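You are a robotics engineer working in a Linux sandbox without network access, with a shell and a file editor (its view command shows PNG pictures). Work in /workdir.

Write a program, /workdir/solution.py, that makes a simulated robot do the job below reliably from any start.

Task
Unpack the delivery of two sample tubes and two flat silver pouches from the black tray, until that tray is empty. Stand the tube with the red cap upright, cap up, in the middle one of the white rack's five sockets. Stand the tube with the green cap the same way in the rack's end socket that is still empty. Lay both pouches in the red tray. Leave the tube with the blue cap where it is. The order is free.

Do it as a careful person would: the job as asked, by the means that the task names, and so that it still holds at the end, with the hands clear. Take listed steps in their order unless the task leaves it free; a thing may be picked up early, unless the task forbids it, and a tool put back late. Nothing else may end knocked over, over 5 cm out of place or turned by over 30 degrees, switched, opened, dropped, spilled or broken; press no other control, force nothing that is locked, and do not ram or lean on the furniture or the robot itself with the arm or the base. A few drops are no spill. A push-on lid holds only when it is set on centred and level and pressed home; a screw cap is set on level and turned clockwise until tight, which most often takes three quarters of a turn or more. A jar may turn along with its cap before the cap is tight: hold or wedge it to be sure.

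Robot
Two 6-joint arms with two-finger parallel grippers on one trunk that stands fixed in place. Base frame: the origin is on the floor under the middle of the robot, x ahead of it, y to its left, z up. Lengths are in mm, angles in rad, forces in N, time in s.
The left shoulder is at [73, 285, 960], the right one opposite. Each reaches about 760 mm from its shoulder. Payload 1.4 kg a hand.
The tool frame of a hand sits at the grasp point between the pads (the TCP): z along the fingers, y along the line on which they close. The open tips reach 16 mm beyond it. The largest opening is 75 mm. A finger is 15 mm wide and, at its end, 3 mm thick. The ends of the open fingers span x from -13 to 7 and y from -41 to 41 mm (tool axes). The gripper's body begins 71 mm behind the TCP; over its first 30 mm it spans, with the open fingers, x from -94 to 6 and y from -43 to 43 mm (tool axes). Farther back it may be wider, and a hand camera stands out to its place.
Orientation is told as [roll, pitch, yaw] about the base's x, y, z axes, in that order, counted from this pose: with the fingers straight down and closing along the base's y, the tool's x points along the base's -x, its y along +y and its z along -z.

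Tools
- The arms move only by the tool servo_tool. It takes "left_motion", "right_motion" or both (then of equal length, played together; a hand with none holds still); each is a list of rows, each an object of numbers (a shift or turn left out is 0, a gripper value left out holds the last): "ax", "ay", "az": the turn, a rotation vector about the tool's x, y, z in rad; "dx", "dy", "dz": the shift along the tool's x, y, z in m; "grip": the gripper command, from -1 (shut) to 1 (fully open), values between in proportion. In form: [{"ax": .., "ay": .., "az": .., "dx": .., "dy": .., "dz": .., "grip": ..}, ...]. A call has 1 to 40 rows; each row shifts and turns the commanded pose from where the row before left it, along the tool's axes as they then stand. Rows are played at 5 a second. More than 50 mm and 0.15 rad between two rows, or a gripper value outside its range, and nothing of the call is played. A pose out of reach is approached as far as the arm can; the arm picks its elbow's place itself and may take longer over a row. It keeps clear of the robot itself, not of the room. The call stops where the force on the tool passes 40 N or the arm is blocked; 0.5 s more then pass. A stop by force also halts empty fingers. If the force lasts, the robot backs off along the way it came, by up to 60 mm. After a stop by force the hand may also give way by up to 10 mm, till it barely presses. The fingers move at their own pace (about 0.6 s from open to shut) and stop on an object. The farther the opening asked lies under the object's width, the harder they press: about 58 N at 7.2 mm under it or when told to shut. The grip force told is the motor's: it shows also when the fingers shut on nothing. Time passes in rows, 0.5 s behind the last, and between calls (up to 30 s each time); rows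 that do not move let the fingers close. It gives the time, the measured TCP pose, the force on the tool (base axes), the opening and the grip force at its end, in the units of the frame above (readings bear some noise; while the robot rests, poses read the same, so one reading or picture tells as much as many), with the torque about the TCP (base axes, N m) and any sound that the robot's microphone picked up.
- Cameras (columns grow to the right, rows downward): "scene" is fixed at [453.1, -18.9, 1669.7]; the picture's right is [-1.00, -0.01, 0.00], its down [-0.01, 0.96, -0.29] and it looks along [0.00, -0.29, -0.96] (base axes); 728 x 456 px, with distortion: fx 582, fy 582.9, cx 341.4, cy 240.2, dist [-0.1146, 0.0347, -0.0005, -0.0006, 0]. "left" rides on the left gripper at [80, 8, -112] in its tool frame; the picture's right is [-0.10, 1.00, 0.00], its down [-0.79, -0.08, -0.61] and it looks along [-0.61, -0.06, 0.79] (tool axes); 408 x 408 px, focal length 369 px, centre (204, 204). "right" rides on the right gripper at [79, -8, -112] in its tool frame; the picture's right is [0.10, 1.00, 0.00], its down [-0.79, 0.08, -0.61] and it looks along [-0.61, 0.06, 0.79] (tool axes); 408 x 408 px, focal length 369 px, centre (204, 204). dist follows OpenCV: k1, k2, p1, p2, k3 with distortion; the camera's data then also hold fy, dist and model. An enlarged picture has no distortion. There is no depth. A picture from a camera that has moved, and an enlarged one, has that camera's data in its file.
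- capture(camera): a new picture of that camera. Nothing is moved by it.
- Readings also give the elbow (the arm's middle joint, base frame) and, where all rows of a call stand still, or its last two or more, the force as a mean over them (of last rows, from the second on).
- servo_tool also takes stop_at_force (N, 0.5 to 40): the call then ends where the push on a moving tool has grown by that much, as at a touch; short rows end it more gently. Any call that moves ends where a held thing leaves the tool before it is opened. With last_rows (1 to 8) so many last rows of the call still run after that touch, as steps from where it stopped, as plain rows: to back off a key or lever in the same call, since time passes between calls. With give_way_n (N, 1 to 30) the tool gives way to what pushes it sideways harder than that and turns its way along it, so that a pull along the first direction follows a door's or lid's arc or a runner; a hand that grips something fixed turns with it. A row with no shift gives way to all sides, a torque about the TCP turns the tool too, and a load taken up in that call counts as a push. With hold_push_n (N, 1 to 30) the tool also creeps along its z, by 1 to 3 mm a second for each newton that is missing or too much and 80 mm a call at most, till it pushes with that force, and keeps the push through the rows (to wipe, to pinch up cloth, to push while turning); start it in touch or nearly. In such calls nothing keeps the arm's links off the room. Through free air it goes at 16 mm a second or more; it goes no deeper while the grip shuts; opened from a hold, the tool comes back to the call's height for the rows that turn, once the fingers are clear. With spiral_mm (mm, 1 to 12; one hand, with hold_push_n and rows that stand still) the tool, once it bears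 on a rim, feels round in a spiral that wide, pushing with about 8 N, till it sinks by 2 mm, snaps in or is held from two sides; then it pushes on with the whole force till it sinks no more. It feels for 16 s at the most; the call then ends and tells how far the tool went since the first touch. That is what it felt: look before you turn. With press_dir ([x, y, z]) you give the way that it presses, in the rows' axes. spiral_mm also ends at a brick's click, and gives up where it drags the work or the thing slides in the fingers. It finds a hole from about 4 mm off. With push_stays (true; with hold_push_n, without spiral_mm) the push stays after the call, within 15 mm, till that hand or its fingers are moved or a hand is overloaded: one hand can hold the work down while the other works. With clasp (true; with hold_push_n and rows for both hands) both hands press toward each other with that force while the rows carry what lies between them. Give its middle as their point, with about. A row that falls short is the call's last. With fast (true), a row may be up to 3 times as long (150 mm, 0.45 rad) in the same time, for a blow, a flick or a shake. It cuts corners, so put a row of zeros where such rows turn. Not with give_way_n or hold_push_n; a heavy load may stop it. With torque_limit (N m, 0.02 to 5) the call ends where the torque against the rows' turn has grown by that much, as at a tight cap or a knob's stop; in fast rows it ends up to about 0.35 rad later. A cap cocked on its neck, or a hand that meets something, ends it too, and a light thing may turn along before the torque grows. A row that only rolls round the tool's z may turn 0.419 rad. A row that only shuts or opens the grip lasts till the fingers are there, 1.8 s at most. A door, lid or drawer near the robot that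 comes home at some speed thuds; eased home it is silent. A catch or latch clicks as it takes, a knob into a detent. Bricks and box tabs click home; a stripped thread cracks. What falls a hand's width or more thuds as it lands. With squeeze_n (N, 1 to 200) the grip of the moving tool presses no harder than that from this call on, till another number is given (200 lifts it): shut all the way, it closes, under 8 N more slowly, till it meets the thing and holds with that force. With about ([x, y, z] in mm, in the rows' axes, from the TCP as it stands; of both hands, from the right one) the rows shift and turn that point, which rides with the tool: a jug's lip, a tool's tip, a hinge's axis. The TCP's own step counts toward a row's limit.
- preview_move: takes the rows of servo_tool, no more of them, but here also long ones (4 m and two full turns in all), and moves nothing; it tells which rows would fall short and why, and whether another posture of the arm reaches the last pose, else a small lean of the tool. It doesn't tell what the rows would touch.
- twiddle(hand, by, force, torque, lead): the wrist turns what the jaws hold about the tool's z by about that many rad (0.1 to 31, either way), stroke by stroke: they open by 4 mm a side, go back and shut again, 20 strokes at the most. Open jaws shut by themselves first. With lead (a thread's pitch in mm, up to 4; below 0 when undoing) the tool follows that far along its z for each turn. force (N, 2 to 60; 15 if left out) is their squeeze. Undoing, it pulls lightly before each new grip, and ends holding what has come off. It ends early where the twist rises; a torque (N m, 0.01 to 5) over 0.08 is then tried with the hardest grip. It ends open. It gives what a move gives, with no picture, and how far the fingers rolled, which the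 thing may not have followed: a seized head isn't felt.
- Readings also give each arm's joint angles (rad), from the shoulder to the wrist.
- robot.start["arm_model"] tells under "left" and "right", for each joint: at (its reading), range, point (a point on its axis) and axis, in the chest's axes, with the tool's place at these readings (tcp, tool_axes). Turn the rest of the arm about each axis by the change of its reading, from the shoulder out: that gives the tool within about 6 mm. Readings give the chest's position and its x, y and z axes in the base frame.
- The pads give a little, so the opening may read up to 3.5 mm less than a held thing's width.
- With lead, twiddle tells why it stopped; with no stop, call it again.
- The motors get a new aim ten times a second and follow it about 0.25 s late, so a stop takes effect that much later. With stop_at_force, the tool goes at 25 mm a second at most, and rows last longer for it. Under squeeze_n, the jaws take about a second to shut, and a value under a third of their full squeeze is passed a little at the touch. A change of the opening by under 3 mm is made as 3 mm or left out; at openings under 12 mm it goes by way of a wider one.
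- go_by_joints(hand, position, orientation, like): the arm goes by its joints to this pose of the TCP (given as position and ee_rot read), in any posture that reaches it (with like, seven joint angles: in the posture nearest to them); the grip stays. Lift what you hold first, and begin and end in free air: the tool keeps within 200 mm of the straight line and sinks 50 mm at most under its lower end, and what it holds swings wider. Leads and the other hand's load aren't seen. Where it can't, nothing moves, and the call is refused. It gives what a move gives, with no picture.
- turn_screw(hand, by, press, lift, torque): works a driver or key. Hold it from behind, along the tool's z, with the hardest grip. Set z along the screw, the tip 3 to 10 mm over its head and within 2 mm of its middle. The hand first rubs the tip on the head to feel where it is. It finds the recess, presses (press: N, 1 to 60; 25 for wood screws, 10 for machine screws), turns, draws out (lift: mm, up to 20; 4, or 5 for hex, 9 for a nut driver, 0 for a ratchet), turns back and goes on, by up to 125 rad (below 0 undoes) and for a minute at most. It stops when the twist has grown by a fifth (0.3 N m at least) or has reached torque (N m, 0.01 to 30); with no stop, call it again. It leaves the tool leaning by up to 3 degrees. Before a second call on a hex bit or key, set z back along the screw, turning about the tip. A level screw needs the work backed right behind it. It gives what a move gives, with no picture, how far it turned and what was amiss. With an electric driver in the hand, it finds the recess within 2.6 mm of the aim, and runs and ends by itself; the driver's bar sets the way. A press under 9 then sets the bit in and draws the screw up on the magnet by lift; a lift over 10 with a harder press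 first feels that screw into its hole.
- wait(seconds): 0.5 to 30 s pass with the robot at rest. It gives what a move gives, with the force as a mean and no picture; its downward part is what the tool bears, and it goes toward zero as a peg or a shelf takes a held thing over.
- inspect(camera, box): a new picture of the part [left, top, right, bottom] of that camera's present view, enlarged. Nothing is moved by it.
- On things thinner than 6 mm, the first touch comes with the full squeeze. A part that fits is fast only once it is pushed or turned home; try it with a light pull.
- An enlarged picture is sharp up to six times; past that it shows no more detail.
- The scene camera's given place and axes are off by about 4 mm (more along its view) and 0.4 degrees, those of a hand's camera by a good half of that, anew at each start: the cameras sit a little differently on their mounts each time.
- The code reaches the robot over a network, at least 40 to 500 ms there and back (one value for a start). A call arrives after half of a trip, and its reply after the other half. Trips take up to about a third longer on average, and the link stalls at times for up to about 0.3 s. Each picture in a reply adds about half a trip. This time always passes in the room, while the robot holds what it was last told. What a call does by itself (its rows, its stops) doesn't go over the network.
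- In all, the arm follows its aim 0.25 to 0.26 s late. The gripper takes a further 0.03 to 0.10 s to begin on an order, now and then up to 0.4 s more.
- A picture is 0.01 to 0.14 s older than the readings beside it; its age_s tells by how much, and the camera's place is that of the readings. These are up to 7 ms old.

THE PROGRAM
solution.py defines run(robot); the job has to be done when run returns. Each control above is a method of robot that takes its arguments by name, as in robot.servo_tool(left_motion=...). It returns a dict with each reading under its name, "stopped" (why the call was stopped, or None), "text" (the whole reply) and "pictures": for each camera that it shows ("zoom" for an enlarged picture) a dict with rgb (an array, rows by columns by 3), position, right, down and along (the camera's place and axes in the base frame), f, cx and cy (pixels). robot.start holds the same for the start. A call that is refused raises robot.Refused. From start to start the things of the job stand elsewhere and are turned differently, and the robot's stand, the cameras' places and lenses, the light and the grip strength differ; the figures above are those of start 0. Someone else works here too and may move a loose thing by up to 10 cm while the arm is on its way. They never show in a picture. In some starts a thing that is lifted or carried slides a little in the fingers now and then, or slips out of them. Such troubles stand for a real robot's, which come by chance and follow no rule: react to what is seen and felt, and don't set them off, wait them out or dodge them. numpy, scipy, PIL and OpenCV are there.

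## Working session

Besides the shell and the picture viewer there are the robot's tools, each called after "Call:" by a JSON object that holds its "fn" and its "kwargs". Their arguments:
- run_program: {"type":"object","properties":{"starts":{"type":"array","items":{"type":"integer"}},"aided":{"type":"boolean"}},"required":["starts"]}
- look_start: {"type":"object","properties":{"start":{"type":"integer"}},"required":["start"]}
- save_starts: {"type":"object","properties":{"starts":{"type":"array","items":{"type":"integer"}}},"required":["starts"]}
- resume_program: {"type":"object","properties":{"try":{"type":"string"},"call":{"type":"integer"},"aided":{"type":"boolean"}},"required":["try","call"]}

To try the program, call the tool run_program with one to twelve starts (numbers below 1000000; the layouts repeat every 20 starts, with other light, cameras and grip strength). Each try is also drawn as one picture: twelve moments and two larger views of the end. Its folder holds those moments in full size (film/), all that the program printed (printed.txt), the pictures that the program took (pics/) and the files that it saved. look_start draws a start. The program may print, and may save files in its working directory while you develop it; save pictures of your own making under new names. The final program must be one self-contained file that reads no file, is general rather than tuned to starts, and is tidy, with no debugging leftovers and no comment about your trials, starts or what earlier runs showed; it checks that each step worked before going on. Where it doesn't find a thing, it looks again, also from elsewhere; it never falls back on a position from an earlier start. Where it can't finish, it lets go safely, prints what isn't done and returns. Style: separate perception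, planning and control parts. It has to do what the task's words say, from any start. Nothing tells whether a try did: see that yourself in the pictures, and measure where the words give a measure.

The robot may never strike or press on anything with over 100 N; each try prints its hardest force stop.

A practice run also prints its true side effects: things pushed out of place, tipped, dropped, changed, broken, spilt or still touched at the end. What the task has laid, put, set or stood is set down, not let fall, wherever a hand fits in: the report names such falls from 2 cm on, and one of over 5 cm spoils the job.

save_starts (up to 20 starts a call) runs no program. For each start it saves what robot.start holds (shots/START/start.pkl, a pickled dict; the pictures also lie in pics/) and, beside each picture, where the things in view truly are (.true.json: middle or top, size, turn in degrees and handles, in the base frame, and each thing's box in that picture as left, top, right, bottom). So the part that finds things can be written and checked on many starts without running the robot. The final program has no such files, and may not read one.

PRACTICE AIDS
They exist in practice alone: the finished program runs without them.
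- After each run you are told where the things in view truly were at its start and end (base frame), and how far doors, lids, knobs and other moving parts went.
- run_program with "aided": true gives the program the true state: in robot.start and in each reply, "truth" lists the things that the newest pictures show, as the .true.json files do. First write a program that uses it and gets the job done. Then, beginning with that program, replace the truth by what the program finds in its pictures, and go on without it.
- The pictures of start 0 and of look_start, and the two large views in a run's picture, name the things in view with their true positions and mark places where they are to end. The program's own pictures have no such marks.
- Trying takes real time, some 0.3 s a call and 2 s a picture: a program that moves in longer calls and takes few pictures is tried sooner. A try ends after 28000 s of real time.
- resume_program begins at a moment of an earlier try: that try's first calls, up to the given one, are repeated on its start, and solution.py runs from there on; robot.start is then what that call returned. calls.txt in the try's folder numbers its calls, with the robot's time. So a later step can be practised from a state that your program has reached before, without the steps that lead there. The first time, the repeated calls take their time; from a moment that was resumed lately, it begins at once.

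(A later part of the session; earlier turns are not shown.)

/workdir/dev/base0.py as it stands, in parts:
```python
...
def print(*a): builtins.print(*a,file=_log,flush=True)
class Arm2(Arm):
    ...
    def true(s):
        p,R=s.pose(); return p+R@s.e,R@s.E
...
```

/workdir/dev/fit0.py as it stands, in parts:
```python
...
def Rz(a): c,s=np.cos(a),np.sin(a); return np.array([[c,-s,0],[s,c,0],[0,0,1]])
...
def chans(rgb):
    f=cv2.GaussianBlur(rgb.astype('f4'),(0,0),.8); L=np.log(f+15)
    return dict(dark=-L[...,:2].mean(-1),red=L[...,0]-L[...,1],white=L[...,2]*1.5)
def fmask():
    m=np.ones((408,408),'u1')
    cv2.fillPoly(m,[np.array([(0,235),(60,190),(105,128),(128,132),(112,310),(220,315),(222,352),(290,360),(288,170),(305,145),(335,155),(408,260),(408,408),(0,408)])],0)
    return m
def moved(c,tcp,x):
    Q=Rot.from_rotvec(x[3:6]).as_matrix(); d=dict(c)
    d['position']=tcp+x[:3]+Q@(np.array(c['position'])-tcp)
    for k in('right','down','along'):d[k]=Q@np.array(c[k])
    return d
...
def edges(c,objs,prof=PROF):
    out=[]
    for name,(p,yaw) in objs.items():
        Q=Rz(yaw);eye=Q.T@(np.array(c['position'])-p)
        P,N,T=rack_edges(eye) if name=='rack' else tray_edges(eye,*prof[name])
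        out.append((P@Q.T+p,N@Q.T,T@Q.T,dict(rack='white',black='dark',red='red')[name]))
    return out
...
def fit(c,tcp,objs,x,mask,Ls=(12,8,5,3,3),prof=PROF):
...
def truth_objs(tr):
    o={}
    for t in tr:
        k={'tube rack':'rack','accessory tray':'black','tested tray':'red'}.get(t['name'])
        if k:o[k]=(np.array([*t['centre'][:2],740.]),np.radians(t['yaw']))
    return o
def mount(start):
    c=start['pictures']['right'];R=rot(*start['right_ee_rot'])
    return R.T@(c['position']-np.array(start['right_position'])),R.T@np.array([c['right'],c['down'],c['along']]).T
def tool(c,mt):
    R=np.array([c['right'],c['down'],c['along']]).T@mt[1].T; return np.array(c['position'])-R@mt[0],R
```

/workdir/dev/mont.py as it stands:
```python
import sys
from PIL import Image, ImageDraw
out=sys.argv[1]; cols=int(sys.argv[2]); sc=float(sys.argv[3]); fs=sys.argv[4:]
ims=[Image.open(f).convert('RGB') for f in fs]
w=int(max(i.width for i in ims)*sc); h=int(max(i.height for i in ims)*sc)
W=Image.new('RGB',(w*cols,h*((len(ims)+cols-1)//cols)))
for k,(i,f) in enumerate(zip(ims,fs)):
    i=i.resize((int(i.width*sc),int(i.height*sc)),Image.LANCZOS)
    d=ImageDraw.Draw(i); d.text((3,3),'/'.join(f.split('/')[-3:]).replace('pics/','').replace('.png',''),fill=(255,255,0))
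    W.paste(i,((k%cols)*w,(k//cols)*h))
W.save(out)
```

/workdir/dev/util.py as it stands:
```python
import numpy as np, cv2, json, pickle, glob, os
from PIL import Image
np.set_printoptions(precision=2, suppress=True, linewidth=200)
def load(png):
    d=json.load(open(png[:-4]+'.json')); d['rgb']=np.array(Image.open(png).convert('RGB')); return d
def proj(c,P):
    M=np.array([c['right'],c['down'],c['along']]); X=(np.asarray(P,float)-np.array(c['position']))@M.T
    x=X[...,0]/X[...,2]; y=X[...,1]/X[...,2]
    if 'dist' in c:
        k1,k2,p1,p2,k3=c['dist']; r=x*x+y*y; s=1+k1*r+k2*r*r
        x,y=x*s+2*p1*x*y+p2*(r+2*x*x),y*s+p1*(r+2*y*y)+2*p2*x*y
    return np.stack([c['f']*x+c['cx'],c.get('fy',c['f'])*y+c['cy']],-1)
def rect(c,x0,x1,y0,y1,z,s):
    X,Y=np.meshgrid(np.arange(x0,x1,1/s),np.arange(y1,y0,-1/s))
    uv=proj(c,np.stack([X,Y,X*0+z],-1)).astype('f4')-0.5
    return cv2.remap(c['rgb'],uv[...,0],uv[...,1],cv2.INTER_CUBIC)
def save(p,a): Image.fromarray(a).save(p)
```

Call:
{"fn": "run_program", "kwargs": {"starts": [0,3], "aided": true}}

```text
start 0: the program ran to its end; ended at 61 s after 41 calls; force stops 0; side effects: none; picture: runs/006_start0/film.png
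truly, at the start (base frame, mm): suspension tube middle [600.0, -410.0, 786.0], turned 0.0 degrees; tube rack third socket top [540.0, -300.0, 745.0], turned 0.0 degrees; suspension tube middle [480.0, -410.0, 786.0], turned 0.0 degrees; tube rack fifth socket top [620.0, -300.0, 745.0], turned 0.0 degrees; sample pouch middle [475.0, -550.0, 750.0]; tested tray middle [508.0, -150.0, 755.0], turned 94.0 degrees; sample pouch middle [605.0, -550.0, 750.0]; particle sizer power switch middle [485.0, 60.0, 820.0], turned to 7.0 degrees (shut -7.0, open 7.0); suspension tube middle [460.0, -300.0, 787.0], turned 0.0 degrees; waste hose middle [405.0, 66.0, 641.0]; tube rack middle [540.0, -300.0, 760.0], turned 0.0 degrees; accessory tray middle [540.0, -500.0, 754.0], turned 0.0 degrees; supply hose middle [382.0, 175.0, 609.0]
truly, at the end (base frame, mm): suspension tube middle [600.0, -410.0, 786.0], turned 0.0 degrees; tube rack third socket top [540.0, -300.0, 745.0], turned 0.0 degrees; suspension tube middle [480.0, -410.0, 786.0], turned 0.0 degrees; tube rack fifth socket top [620.0, -300.0, 745.0], turned 0.0 degrees; sample pouch middle [465.0, -540.0, 754.0]; tested tray middle [508.0, -150.0, 755.0], turned 94.0 degrees; sample pouch middle [606.0, -549.0, 753.0]; accessory tray middle [540.0, -500.0, 754.0], turned 0.0 degrees; particle sizer power switch middle [485.0, 60.0, 820.0], turned to 7.0 degrees (shut -7.0, open 7.0); computer mouse middle [620.0, -780.0, 759.0], turned -70.0 degrees; tube rack middle [540.0, -300.0, 760.0], turned 0.0 degrees; suspension tube middle [460.0, -300.0, 787.0], turned 0.0 degrees; waste hose middle [405.0, 66.0, 641.0]; supply hose middle [382.0, 175.0, 609.0]
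truly, parts that move: particle sizer power switch turns from -7 (shut) to 7 (open) degrees: 7 at the start, 7 to 7 on the way, 7 at the end

start 3: the program ran to its end; ended at 33 s after 20 calls; force stops 0; side effects: tray sizer is still touched; picture: runs/006_start3/film.png
truly, at the start (base frame, mm): suspension tube middle [600.0, -410.0, 786.0], turned 0.0 degrees; tube rack third socket top [540.0, -300.0, 745.0], turned 0.0 degrees; suspension tube middle [480.0, -410.0, 786.0], turned 0.0 degrees; tube rack fifth socket top [620.0, -300.0, 745.0], turned 0.0 degrees; sample pouch middle [475.0, -550.0, 750.0]; tested tray middle [484.0, -137.0, 755.0], turned 174.0 degrees; sample pouch middle [605.0, -550.0, 750.0]; particle sizer drain key middle [402.0, 105.0, 925.0], slid to -0.0 (shut 0.0, open 3.0); particle sizer power switch middle [485.0, 60.0, 820.0], turned to 7.0 degrees (shut -7.0, open 7.0); suspension tube middle [460.0, -300.0, 787.0], turned 0.0 degrees; tube rack middle [540.0, -300.0, 760.0], turned 0.0 degrees; waste hose middle [405.0, 66.0, 641.0]; accessory tray middle [540.0, -500.0, 754.0], turned 0.0 degrees; supply hose middle [382.0, 175.0, 609.0]
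truly, at the end (base frame, mm): suspension tube middle [594.0, -410.0, 786.0], turned 0.0 degrees; tube rack third socket top [540.0, -300.0, 745.0], turned 0.0 degrees; suspension tube middle [474.0, -408.0, 786.0], turned -1.0 degrees; tube rack fifth socket top [620.0, -300.0, 745.0], turned 0.0 degrees; sample pouch middle [467.0, -548.0, 750.0]; tested tray middle [484.0, -137.0, 755.0], turned 174.0 degrees; sample pouch middle [596.0, -550.0, 750.0]; accessory tray middle [532.0, -499.0, 754.0], turned -1.0 degrees; particle sizer drain key middle [402.0, 105.0, 925.0], slid to -0.0 (shut 0.0, open 3.0); suspension tube middle [460.0, -300.0, 787.0], turned 0.0 degrees; tube rack middle [540.0, -300.0, 760.0], turned 0.0 degrees; particle sizer power switch middle [485.0, 60.0, 820.0], turned to 7.0 degrees (shut -7.0, open 7.0); computer mouse middle [620.0, -780.0, 759.0], turned -70.0 degrees; waste hose middle [405.0, 66.0, 641.0]; supply hose middle [382.0, 175.0, 609.0]
truly, parts that move: particle sizer drain key slides from 0 (shut) to 3 (open) mm: -0 at the start, -0 to -0 on the way, -0 at the end; particle sizer power switch turns from -7 (shut) to 7 (open) degrees: 7 at the start, 7 to 7 on the way, 7 at the end
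```

```bash
cd /workdir; for D in $(ls -d runs/* | tail -2); do ls -l --time-style=full-iso $D/log.txt;  cut -c1-170 $D/log.txt; done;  python3 dev/mont.py /tmp/b.png 6 0.6 $(ls runs/006*/pics/0*_right.png | grep -v 000_)
```

```text
-rw-r--r-- 1 agent agent 5791 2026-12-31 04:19:29.976668075 +0000 runs/006_start0/log.txt
  t 1.8 cmd [ 440. -500.  900.] true [ 437.34 -496.09  902.57] [ -0.04 -14.48 -27.3 ] F [-8.1, 4.1, -1.5] w 75.0 g 0.0 None
=== pinch [475, -550] 12 0 50 15 (30, 20, 15, 11, 8)
  t 3.5 cmd [ 468.74 -550.    811.03] true [ 468.22 -548.15  814.54] [ -0.21 -12.24   0.13] F [-9.0, 7.0, 0.3] w 50.0 g 0.1 None
  t 4.3 cmd [ 468.74 -550.    779.03] true [ 471.21 -549.94  786.07] [ -0.39 -12.52   0.14] F [-0.2, 0.1, 2.0] w 50.0 g 0.1 None
  t 5.2 cmd [ 466.27 -550.06  771.99] true [ 468.43 -549.37  779.22] [ -0.09 -11.9   -0.1 ] F [-3.9, 4.1, -0.3] w 50.0 g 0.1 None
  t 6.5 cmd [ 466.27 -550.06  748.99] true [ 470.02 -550.67  764.73] [ -0.09 -12.12  -0.1 ] F [2.2, -1.6, 6.4] w 50.0 g 0.4 None
  t 8.7 cmd [ 466.27 -550.06  748.99] true [ 470.7  -550.48  764.74] [  0.19 -12.42  -0.22] F [-1.0, 1.7, 5.0] w 28.9 g 1.7 None
   pouch [474.0, -550.0, 752.0] [[515.0, -480.0, 760.0], [422.0, -500.0, 761.0], [425.0, -595.0, 771.0], [516.0, -619.0, 760.0]] 771.0
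  t 10.6 cmd [ 466.27 -550.06  748.99] true [ 471.5  -550.87  764.85] [  0.01 -12.53  -0.1 ] F [0.1, -0.4, 6.3] w 19.2 g 2.4 None
   pouch [474.0, -551.0, 754.0] [[512.0, -484.0, 761.0], [424.0, -506.0, 764.0], [428.0, -588.0, 777.0], [512.0, -620.0, 761.0]] 777.0
  t 13.0 cmd [ 466.27 -550.06  748.99] true [ 473.19 -551.55  765.58] [ -0.28 -12.81   0.02] F [2.5, -2.6, 4.7] w 14.1 g 4.5 None
   pouch [476.0, -553.0, 754.0] [[508.0, -484.0, 760.0], [421.0, -514.0, 763.0], [427.0, -592.0, 769.0], [517.0, -618.0, 760.0]] 774.0
  t 15.0 cmd [ 474.87 -553.34  766.52] true [ 474.87 -553.34  766.52] [ -0.64 -13.2    0.03] F [0.0, -0.4, 0.5] w 9.3 g 1.7 stopped in row 3 (right hand): the held thing 
   pouch [477.0, -553.0, 754.0] [[508.0, -488.0, 757.0], [428.0, -515.0, 766.0], [428.0, -588.0, 768.0], [513.0, -618.0, 755.0]] 776.0
  t 22.4 cmd [ 474.87 -553.34  766.52] true [ 475.26 -554.54  768.03] [ -0.82 -13.31  -0.02] F [-3.6, 1.6, 1.3] w 8.1 g 3.9 None
   pouch [480.0, -554.0, 755.0] [[435.0, -516.0, 769.0], [431.0, -590.0, 766.0], [520.0, -615.0, 753.0], [516.0, -493.0, 756.0]] 776.0
  t 24.2 cmd [ 466.27 -550.06  813.99] true [ 464.99 -548.86  804.47] [ -0.39 -12.63  -0.09] F [6.8, -4.6, -2.7] w 7.6 g 0.6 None
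   pouch [460.0, -549.0, 774.0] [[479.0, -489.0, 745.0], [424.0, -503.0, 796.0], [434.0, -590.0, 812.0], [487.0, -607.0, 747.0]] 822.0
  t 25.9 cmd [ 466.27 -550.06  763.99] true [ 469.33 -551.72  773.08] [ -1.29 -13.93   0.06] F [-4.3, 3.4, 3.0] w 7.7 g 1.5 None
  t 28.6 cmd [ 466.27 -550.06  763.99] true [ 469.72 -552.61  771.3 ] [ -1.58 -13.98   0.06] F [-1.4, 1.1, 2.7] w 64.5 g 0.1 None
  t 29.6 cmd [ 466.27 -550.06  823.99] true [ 463.8  -549.66  815.05] [ -0.5  -12.23  -0.26] F [-0.4, 0.2, -2.3] w 64.5 g 0.0 None
   pouch [465.0, -540.0, 754.0] [[509.0, -470.0, 752.0], [420.0, -481.0, 774.0], [424.0, -598.0, 780.0], [512.0, -608.0, 755.0]] 780.0
=== pinch [605, -550] 32 0 60 15 (30, 20, 15, 11, 8)
  t 31.3 cmd [ 593.98 -550.    807.98] true [ 592.14 -551.65  813.96] [ -0.39 -31.55   0.11] F [-12.1, 6.4, 1.0] w 61.5 g 0.0 None
  t 32.2 cmd [ 593.98 -550.    775.98] true [ 594.4  -553.92  784.1 ] [ -0.82 -32.22   0.37] F [-0.3, 0.3, 0.9] w 61.5 g 0.0 None
  t 33.2 cmd [ 593.55 -546.08  767.85] true [ 593.21 -550.17  774.17] [  0.   -32.13  -0.06] F [-10.5, 5.5, 1.9] w 61.5 g 0.0 None
  t 34.5 cmd [ 593.55 -546.08  744.85] true [ 598.4  -552.06  764.05] [ -0.18 -33.85   0.03] F [-9.0, 4.1, 4.5] w 58.5 g 0.2 None
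  t 36.3 cmd [ 593.55 -546.08  744.85] true [ 600.59 -549.07  764.24] [  0.28 -34.03   0.02] F [-4.3, 2.2, 3.3] w 28.1 g 1.0 None
   pouch [609.0, -552.0, 753.0] [[638.0, -479.0, 758.0], [550.0, -518.0, 759.0], [558.0, -601.0, 759.0], [656.0, -616.0, 753.0]] 779.0
  t 43.0 cmd [ 593.55 -546.08  744.85] true [ 601.39 -549.17  764.35] [  0.34 -34.15   0.14] F [-4.9, 2.7, 3.8] w 19.0 g 2.0 None
   pouch [608.0, -551.0, 754.0] [[630.0, -480.0, 759.0], [548.0, -532.0, 751.0], [557.0, -591.0, 764.0], [652.0, -616.0, 756.0]] 779.0
  t 45.8 cmd [ 593.55 -546.08  744.85] true [ 603.16 -550.75  764.48] [ -0.09 -34.54   0.27] F [-3.3, 1.7, 4.4] w 14.0 g 3.5 None
   pouch [609.0, -552.0, 755.0] [[627.0, -481.0, 759.0], [549.0, -540.0, 749.0], [564.0, -593.0, 770.0], [654.0, -612.0, 760.0]] 779.0
  t 47.5 cmd [ 607.01 -552.53  767.82] true [ 607.01 -552.53  767.82] [ -0.41 -35.33   0.47] F [1.7, -0.3, 1.0] w 13.9 g 1.2 stopped in row 2 (right hand): the held thing
   pouch [613.0, -554.0, 756.0] [[632.0, -483.0, 759.0], [553.0, -544.0, 748.0], [569.0, -600.0, 768.0], [661.0, -613.0, 758.0]] 780.0
  t 49.7 cmd [ 607.01 -552.53  767.82] true [ 606.03 -552.04  769.1 ] [ -0.28 -35.1    0.41] F [-2.7, 1.3, 0.9] w 8.2 g 8.8 None
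   pouch [611.0, -554.0, 756.0] [[630.0, -484.0, 758.0], [553.0, -546.0, 749.0], [566.0, -591.0, 769.0], [655.0, -615.0, 763.0]] 782.0
  t 51.0 cmd [ 605.72 -552.13  771.51] true [ 605.72 -552.13  771.51] [ -0.4  -35.22   0.47] F [-5.2, 2.1, 1.3] w 8.1 g 7.4 stopped in row 2 (right hand): the held thing 
   pouch [611.0, -555.0, 757.0] [[631.0, -485.0, 758.0], [553.0, -545.0, 753.0], [562.0, -593.0, 765.0], [652.0, -617.0, 762.0]] 784.0
  t 52.7 cmd [ 593.55 -546.08  759.85] true [ 602.87 -550.66  767.83] [ -1.83 -37.36   1.37] F [7.2, -3.9, 0.3] w 8.0 g 7.4 None
  t 59.2 cmd [ 593.55 -546.08  759.85] true [ 597.84 -547.9   763.18] [ -1.09 -36.4    0.92] F [2.0, -1.0, 1.4] w 74.8 g 0.0 None
  t 60.5 cmd [ 593.55 -546.08  819.85] true [ 589.57 -544.57  808.56] [  0.33 -34.37   0.08] F [9.1, -4.9, -1.8] w 75.0 g 0.1 None
   pouch [606.0, -549.0, 753.0] [[651.0, -480.0, 758.0], [553.0, -483.0, 754.0], [563.0, -616.0, 770.0], [659.0, -612.0, 759.0]] 770.0
-rw-r--r-- 1 agent agent 2680 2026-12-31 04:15:47.988659962 +0000 runs/006_start3/log.txt
  t 1.8 cmd [ 440. -500.  900.] true [ 438.48 -497.25  904.45] [  0.22 -14.73 -27.17] F [-6.2, 3.7, -1.7] w 75.1 g 0.2 None
=== scoop [475, -550] 8 45 8 10 (10, 14, 18, 18) (30, 18, 10, 5)
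  t 6.1 cmd [ 437.05 -553.    820.98] true [ 439.32 -551.6   828.28] [-8.8  -0.29 85.45] F [-2.1, 1.5, 1.6] w 45.0 g 0.0 None
  t 7.2 cmd [ 437.05 -553.    778.98] true [ 441.81 -551.79  788.08] [-9.1  -0.07 85.57] F [-0.1, -0.1, 2.9] w 45.0 g 0.1 None
  t 8.0 cmd [ 432.3  -554.21  769.87] true [ 441.2  -550.68  786.57] [-8.81 -0.06 85.74] F [-0.1, -0.4, 1.4] w 45.0 g 0.0 None
  t 9.3 cmd [ 432.3  -554.21  743.87] true [ 441.1  -550.78  763.57] [-8.81 -0.06 85.74] F [-0.6, 0.1, 3.4] w 45.0 g 0.1 None
   pouch [475.0, -550.0, 750.0] [[525.0, -481.0, 754.0], [426.0, -481.0, 754.0], [425.0, -619.0, 753.0], [524.0, -619.0, 753.0]] 756.0
  t 11.0 cmd [ 424.24 -554.21  743.25] true [ 438.7  -551.18  762.38] [-11.02   1.13  85.61] F [3.1, -1.0, 3.5] w 30.1 g 0.0 None
   pouch [478.0, -550.0, 749.0] [[528.0, -481.0, 754.0], [429.0, -481.0, 752.0], [428.0, -619.0, 752.0], [527.0, -619.0, 754.0]] 756.0
  t 12.6 cmd [ 417.11 -554.21  742.6 ] true [ 436.4  -551.39  761.83] [-12.98   1.36  85.37] F [1.9, -1.8, 2.4] w 20.9 g 0.1 None
   pouch [479.0, -550.0, 749.0] [[530.0, -481.0, 754.0], [430.0, -481.0, 753.0], [429.0, -619.0, 753.0], [529.0, -619.0, 754.0]] 756.0
  t 14.5 cmd [ 412.06 -554.21  741.66] true [ 435.58 -550.7   761.29] [-17.67   1.29  84.95] F [4.7, -3.0, 0.6] w 12.6 g 0.1 None
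   pouch [481.0, -550.0, 750.0] [[532.0, -481.0, 753.0], [432.0, -481.0, 756.0], [431.0, -618.0, 755.0], [530.0, -619.0, 754.0]] 757.0
  t 25.9 cmd [ 409.68 -554.21  740.88] true [ 433.37 -549.59  759.71] [-18.07   1.05  85.08] F [2.4, -0.3, 1.3] w 5.4 g 0.1 None
   pouch [481.0, -550.0, 751.0] [[531.0, -481.0, 753.0], [432.0, -482.0, 758.0], [431.0, -618.0, 756.0], [531.0, -619.0, 752.0]] 758.0
  t 27.8 cmd [ 409.68 -554.21  810.88] true [ 420.8  -541.31  812.4 ] [-14.99  -0.47  85.07] F [-0.9, -0.3, -2.7] w 5.6 g 0.0 None
   pouch [481.0, -550.0, 750.0] [[531.0, -481.0, 753.0], [432.0, -481.0, 757.0], [431.0, -618.0, 755.0], [531.0, -619.0, 753.0]] 757.0
  t 29.6 cmd [ 409.68 -554.21  755.88] true [ 426.08 -544.7   770.5 ] [-16.33   0.18  85.1 ] F [-1.8, 0.8, 2.4] w 5.6 g 0.0 None
  t 31.4 cmd [ 409.68 -554.21  755.88] true [ 433.96 -547.89  774.13] [-18.23   0.82  85.25] F [1.5, -1.0, 2.1] w 45.4 g 0.1 None
  t 32.3 cmd [ 394.68 -554.21  815.88] true [ 422.57 -541.3   780.72] [-16.31  -0.22  85.33] F [3.9, -1.8, -2.6] w 45.4 g 0.1 None
   pouch [467.0, -548.0, 750.0] [[518.0, -480.0, 753.0], [419.0, -478.0, 756.0], [416.0, -615.0, 754.0], [515.0, -618.0, 753.0]] 756.0
```

View /tmp/b.png

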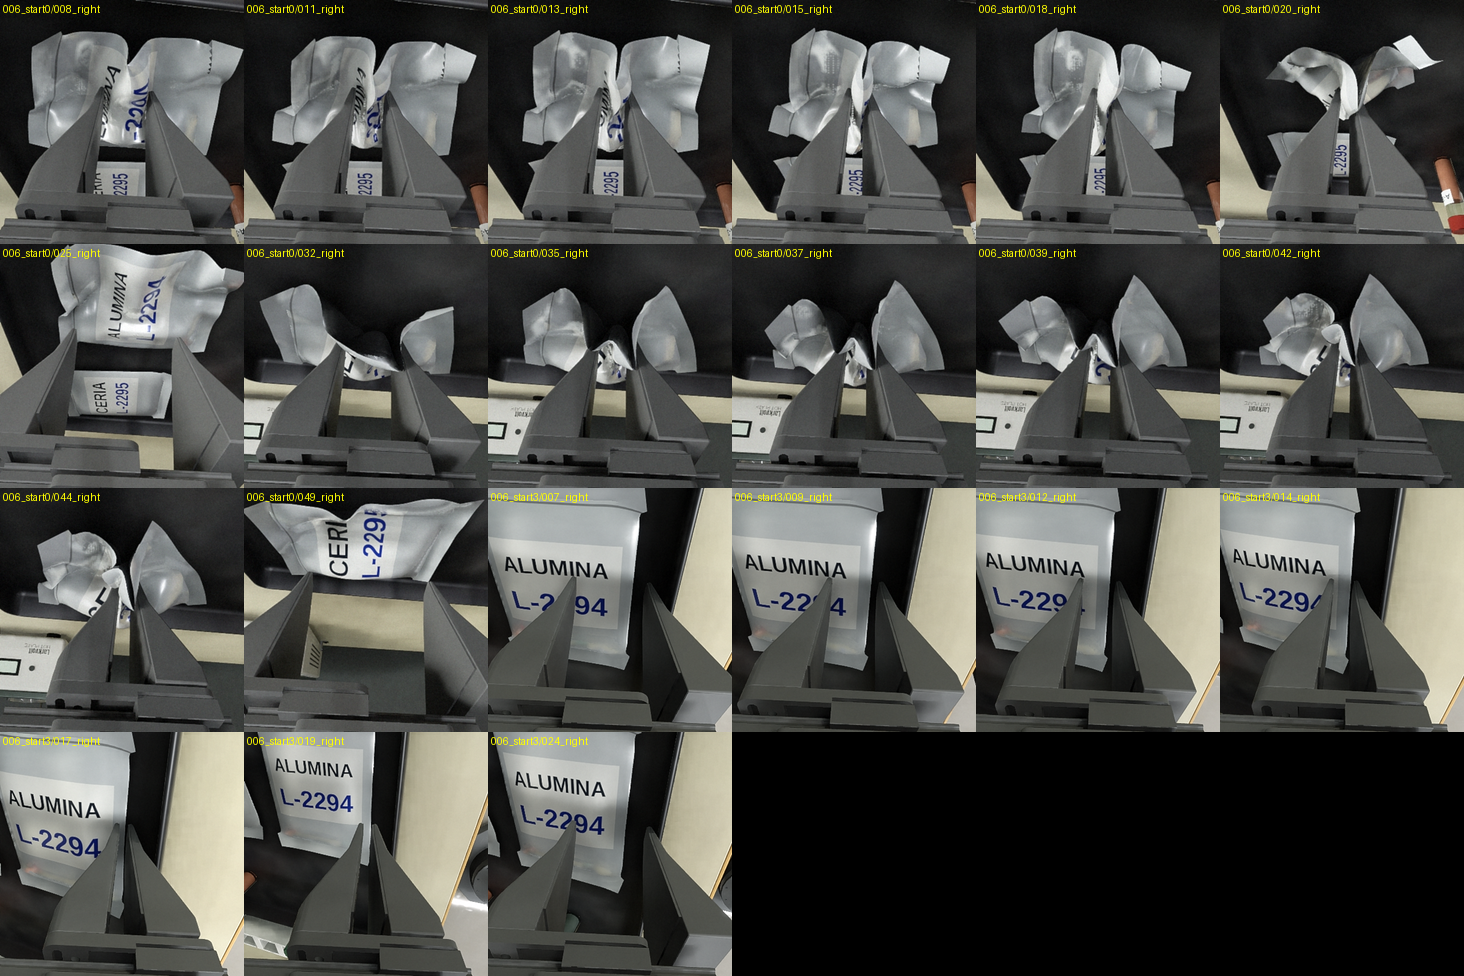

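```bash
cd /workdir; python3 - <<'EOF'
s=open('dev/fit0.py').read()
s=s.replace("""L=np.log(f+15)
    return dict(dark=-L[...,:2].mean(-1),red=L[...,0]-L[...,1],white=L[...,2]*1.5)""","""
    return dict(dark=-f[...,:2].mean(-1)/100,red=(f[...,0]-f[...,1])/70,white=f[...,2]/100)""")
open('dev/fit0.py','w').write(s)
EOF
cat > /tmp/ba.py <<'EOF'
exec(open('/workdir/dev/fit0.py').read())
import itertools
from scipy.optimize import least_squares
V=[]
for st in (0,3):
    S=pickle.load(open(f'runs/004_start{st}/shots.pkl','rb'))[:-1]; s0=pickle.load(open(f'shots/{st}/start.pkl','rb'))
    for r in S:
        c=r['pictures']['right'];tcp,R=tool(c,mount(s0))
        V.append([c,tcp,st,np.r_[4,0,0,np.radians([-1.9,-1.5,1.3] if st==0 else [1,-1,-1.5])],fmask(),R])
for st in (0,1,3,4,8,9,10,12,13,15,16,18):
    c=pickle.load(open(f'shots/{st}/start.pkl','rb'))['pictures']['scene']; V.append([c,np.array([520,-350,750.]),st,np.zeros(6),np.ones((456,728),'u1'),np.eye(3)])
T={v[2]:truth_objs(json.load(open(f'shots/{v[2]}/pics/000_scene.true.json'))['things']) for v in V}; sts=list(T)
def prof(g): return dict(black=(140+g[0],150+g[0],g[1],[(0,g[2]),(g[3],g[4])]),red=(90+g[5],70+g[5],g[6],[(0,g[7]),(g[8],g[9])]))
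def objs(st,z):
    o=dict(T[st]);k=sts.index(st)*3;o['red']=(o['red'][0]+[z[k],z[k+1],0],o['red'][1]+z[k+2]/100);return o
g=np.array([0,15,27,3,2,0,15,29,3,2.]);z=np.zeros(3*len(sts))
import types
_ring=ring
def ring(hx,hy,r,step=8):
    P=[];N=[]
    for k,(a,b) in enumerate([(hx,hy),(hy,hx),(hx,hy),(hy,hx)]):
        Q=Rz(k*np.pi/2);t=np.linspace(-(b-r),b-r,30 if hx>100 else 20);P+=list(np.c_[t*0+a,t,t*0]@Q.T);N+=[Q[:,0]]*len(t)
        for t in np.radians([22,45,68]): n=np.array([np.cos(t),np.sin(t),0]);P.append(Q@(np.array([a-r,b-r,0])+r*n));N.append(Q@n)
    return np.array(P),np.array(N)
for outer in range(4):
    M=[]
    for v in V:
        v[3],sc,n,sd,m=fit(v[0],v[1],objs(v[2],z),v[3],v[4],(12,8,5,3) if outer==0 else (4,3),prof(g));M.append(m)
    sig=np.array([10,10,10,.1,.1,.1]); n0=len(g)+len(z)
    def res(v,m,g,z,x):
        c=moved(v[0],v[1],x);E=edges(moved(v[0],v[1],v[3]),objs(v[2],z),prof(g))
        return np.concatenate([((proj(c,P if E[j][3]=='white' else E[j][0][idx])-u)*n).sum(1) for P,n,u,w,idx,j in m])
    H=np.zeros((n0,n0));b=np.zeros(n0);tot=[]
    for v,m in zip(V,M):
        r=res(v,m,g,z,v[3]);w=np.concatenate([q[3] for q in m])/(1+(r/.8)**2)**2;tot.append(np.median(abs(r)))
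        Jx=np.stack([(res(v,m,g,z,v[3]+np.eye(6)[i]*sig[i]*1e-3)-r)/(sig[i]*1e-3) for i in range(6)],1)
        J=np.zeros((len(r),n0));k=sts.index(v[2])*3
        for i in list(range(10))+[10+k,11+k,12+k]:
            d=np.eye(n0)[i]*.01;J[:,i]=(res(v,m,g+d[:10],z+d[10:],v[3])-r)/.01
        A=np.linalg.inv((Jx.T*w)@Jx+np.diag(sig**-2.));B=(J.T*w)@Jx
        H+=(J.T*w)@J-B@A@B.T;b+=(J.T*w)@r-B@A@((Jx.T*w)@r)
    pr=np.r_[np.ones(10)*.1,np.ones(len(z))*10];d=np.linalg.solve(H+np.diag(pr),b+pr*np.r_[np.zeros(10),z]);g=g-d[:10];z=z-d[10:]
    print(g,np.mean(tot))
for v in V:
    x,sc,n,sd,m=fit(v[0],v[1],objs(v[2],z),v[3],v[4],(4,3),prof(g));R=v[5]
    print(v[2],v[1],'tool',R.T@x[:3],np.degrees(R.T@x[3:]),int(sc),n)
EOF
time python3 /tmp/ba.py
```

```text
[-0.19 13.46 27.9   2.37  3.31  0.5  14.36 28.34  3.35  1.43] 0.28021368736311847
[-0.42 12.49 28.29  1.88  4.13  0.61 14.07 28.26  3.34  1.34] 0.24603377343023294
[-0.55 12.1  28.42  1.63  4.49  0.64 13.96 28.24  3.24  1.44] 0.2430821300542426
[-0.62 11.94 28.48  1.51  4.65  0.65 13.89 28.22  3.17  1.54] 0.24472776706347746
0 [ 440.36 -299.16  899.67] tool [-4.12 -1.72  0.32] [ 1.49 -2.39 -1.64] 308 368
0 [ 500.68 -300.62  901.11] tool [-4.18 -0.2  -1.43] [ 1.3  -2.26 -1.67] 204 236
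0 [ 540.81 -300.57  879.67] tool [-4.27 -0.25 -1.66] [ 1.37 -2.16 -1.64] 158 186
0 [ 619.69 -300.48  880.91] tool [-3.52  1.23 -1.23] [ 1.67 -1.51 -1.43] 37 40
0 [ 560.04 -300.04  882.2 ] tool [-4.24 -0.48 -2.37] [ 1.35 -2.05 -1.57] 121 134
0 [ 538.9  -379.98  900.03] tool [-4.79 -2.4  -4.71] [ 1.07 -1.68 -1.63] 102 142
0 [ 540.56 -219.98  903.06] tool [-5.3   2.63 -3.54] [ 1.76 -1.79 -1.51] 85 91
0 [ 438.96 -398.68  901.01] tool [ 1.91  3.84 -1.44] [ 2.8  -2.81  0.39] 85 187
0 [ 480.71 -501.13  900.64] tool [-3.37 -2.29 -3.05] [ 1.96 -1.83 -1.07] 38 39
0 [ 561.66 -499.62  861.03] tool [-4.68 -1.98 -3.28] [ 1.94 -1.85 -0.99] 34 34
0 [ 438.55 -298.69  899.14] tool [-4.38 -1.64  0.38] [ 1.55 -2.35 -1.65] 305 370
3 [ 441.27 -299.04  900.07] tool [-2.75 -0.27  2.81] [-0.76 -1.01  1.89] 317 355
3 [ 500.59 -299.59  899.05] tool [-2.34 -1.43  1.88] [-0.83 -0.85  1.89] 229 244
3 [ 539.51 -300.26  879.56] tool [-2.62 -0.91  2.41] [-0.66 -0.92  1.84] 176 188
3 [ 620.81 -299.45  888.09] tool [-2.43 -1.1   1.88] [-0.76 -0.6   2.03] 33 35
3 [ 555.86 -300.25  872.06] tool [-2.12 -0.    2.41] [-0.82 -0.68  1.77] 146 157
3 [ 539.26 -378.78  900.27] tool [-3.12 -1.04  0.2 ] [-0.96 -0.41  1.67] 107 138
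3 [ 538.2  -218.22  900.96] tool [-2.49  2.06  1.47] [-0.55 -0.69  1.59] 112 114
3 [ 438.63 -402.53  899.14] tool [-0.04  1.   -0.97] [ 0.17 -0.85  3.16] 94 200
3 [ 482.73 -499.38  900.19] tool [-0.41  0.15 -0.01] [-0.79 -0.88  1.85] 35 37
3 [ 560.92 -499.3   858.19] tool [-1.36 -0.62 -1.09] [-0.25 -0.63  2.3 ] 32 32
3 [ 439.05 -298.45  899.93] tool [-3.03 -0.19  3.25] [-0.79 -0.9   1.78] 316 356
0 [ 520. -350.  750.] tool [-7.    6.42 -3.44] [ 0.23  0.48 -0.33] 473 524
1 [ 520. -350.  750.] tool [ -2.61 -10.11   4.96] [-0.68 -0.05  0.03] 459 524
3 [ 520. -350.  750.] tool [7.16 1.19 1.01] [-0.17 -0.14  0.04] 405 509
4 [ 520. -350.  750.] tool [-0.66  4.66  5.26] [ 0.05 -0.43 -0.11] 342 504
8 [ 520. -350.  750.] tool [ 5.22 -0.87  7.59] [-0.27 -0.16 -0.23] 420 490
9 [ 520. -350.  750.] tool [0.79 6.12 1.84] [0.18 0.24 0.03] 429 524
10 [ 520. -350.  750.] tool [-0.08 -0.44 -5.  ] [-0.08  0.27  0.38] 444 491
12 [ 520. -350.  750.] tool [6.32 4.11 7.24] [-0.01  0.22  0.07] 431 490
13 [ 520. -350.  750.] tool [ 3.8   0.36 -0.51] [-0.03 -0.35 -0.11] 364 484
15 [ 520. -350.  750.] tool [ 1.73 -4.02  8.87] [-0.33 -0.05  0.31] 438 524
16 [ 520. -350.  750.] tool [-6.15 -4.68  4.01] [-1.41  0.67 -0.64] 365 524
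18 [ 520. -350.  750.] tool [-6.18 -0.31  5.81] [-0.69  0.51 -0.14] 389 524<string>:34: RuntimeWarning: divide by zero encountered in divide

real	0m12.203s
user	0m14.421s
sys	0m0.359s
```

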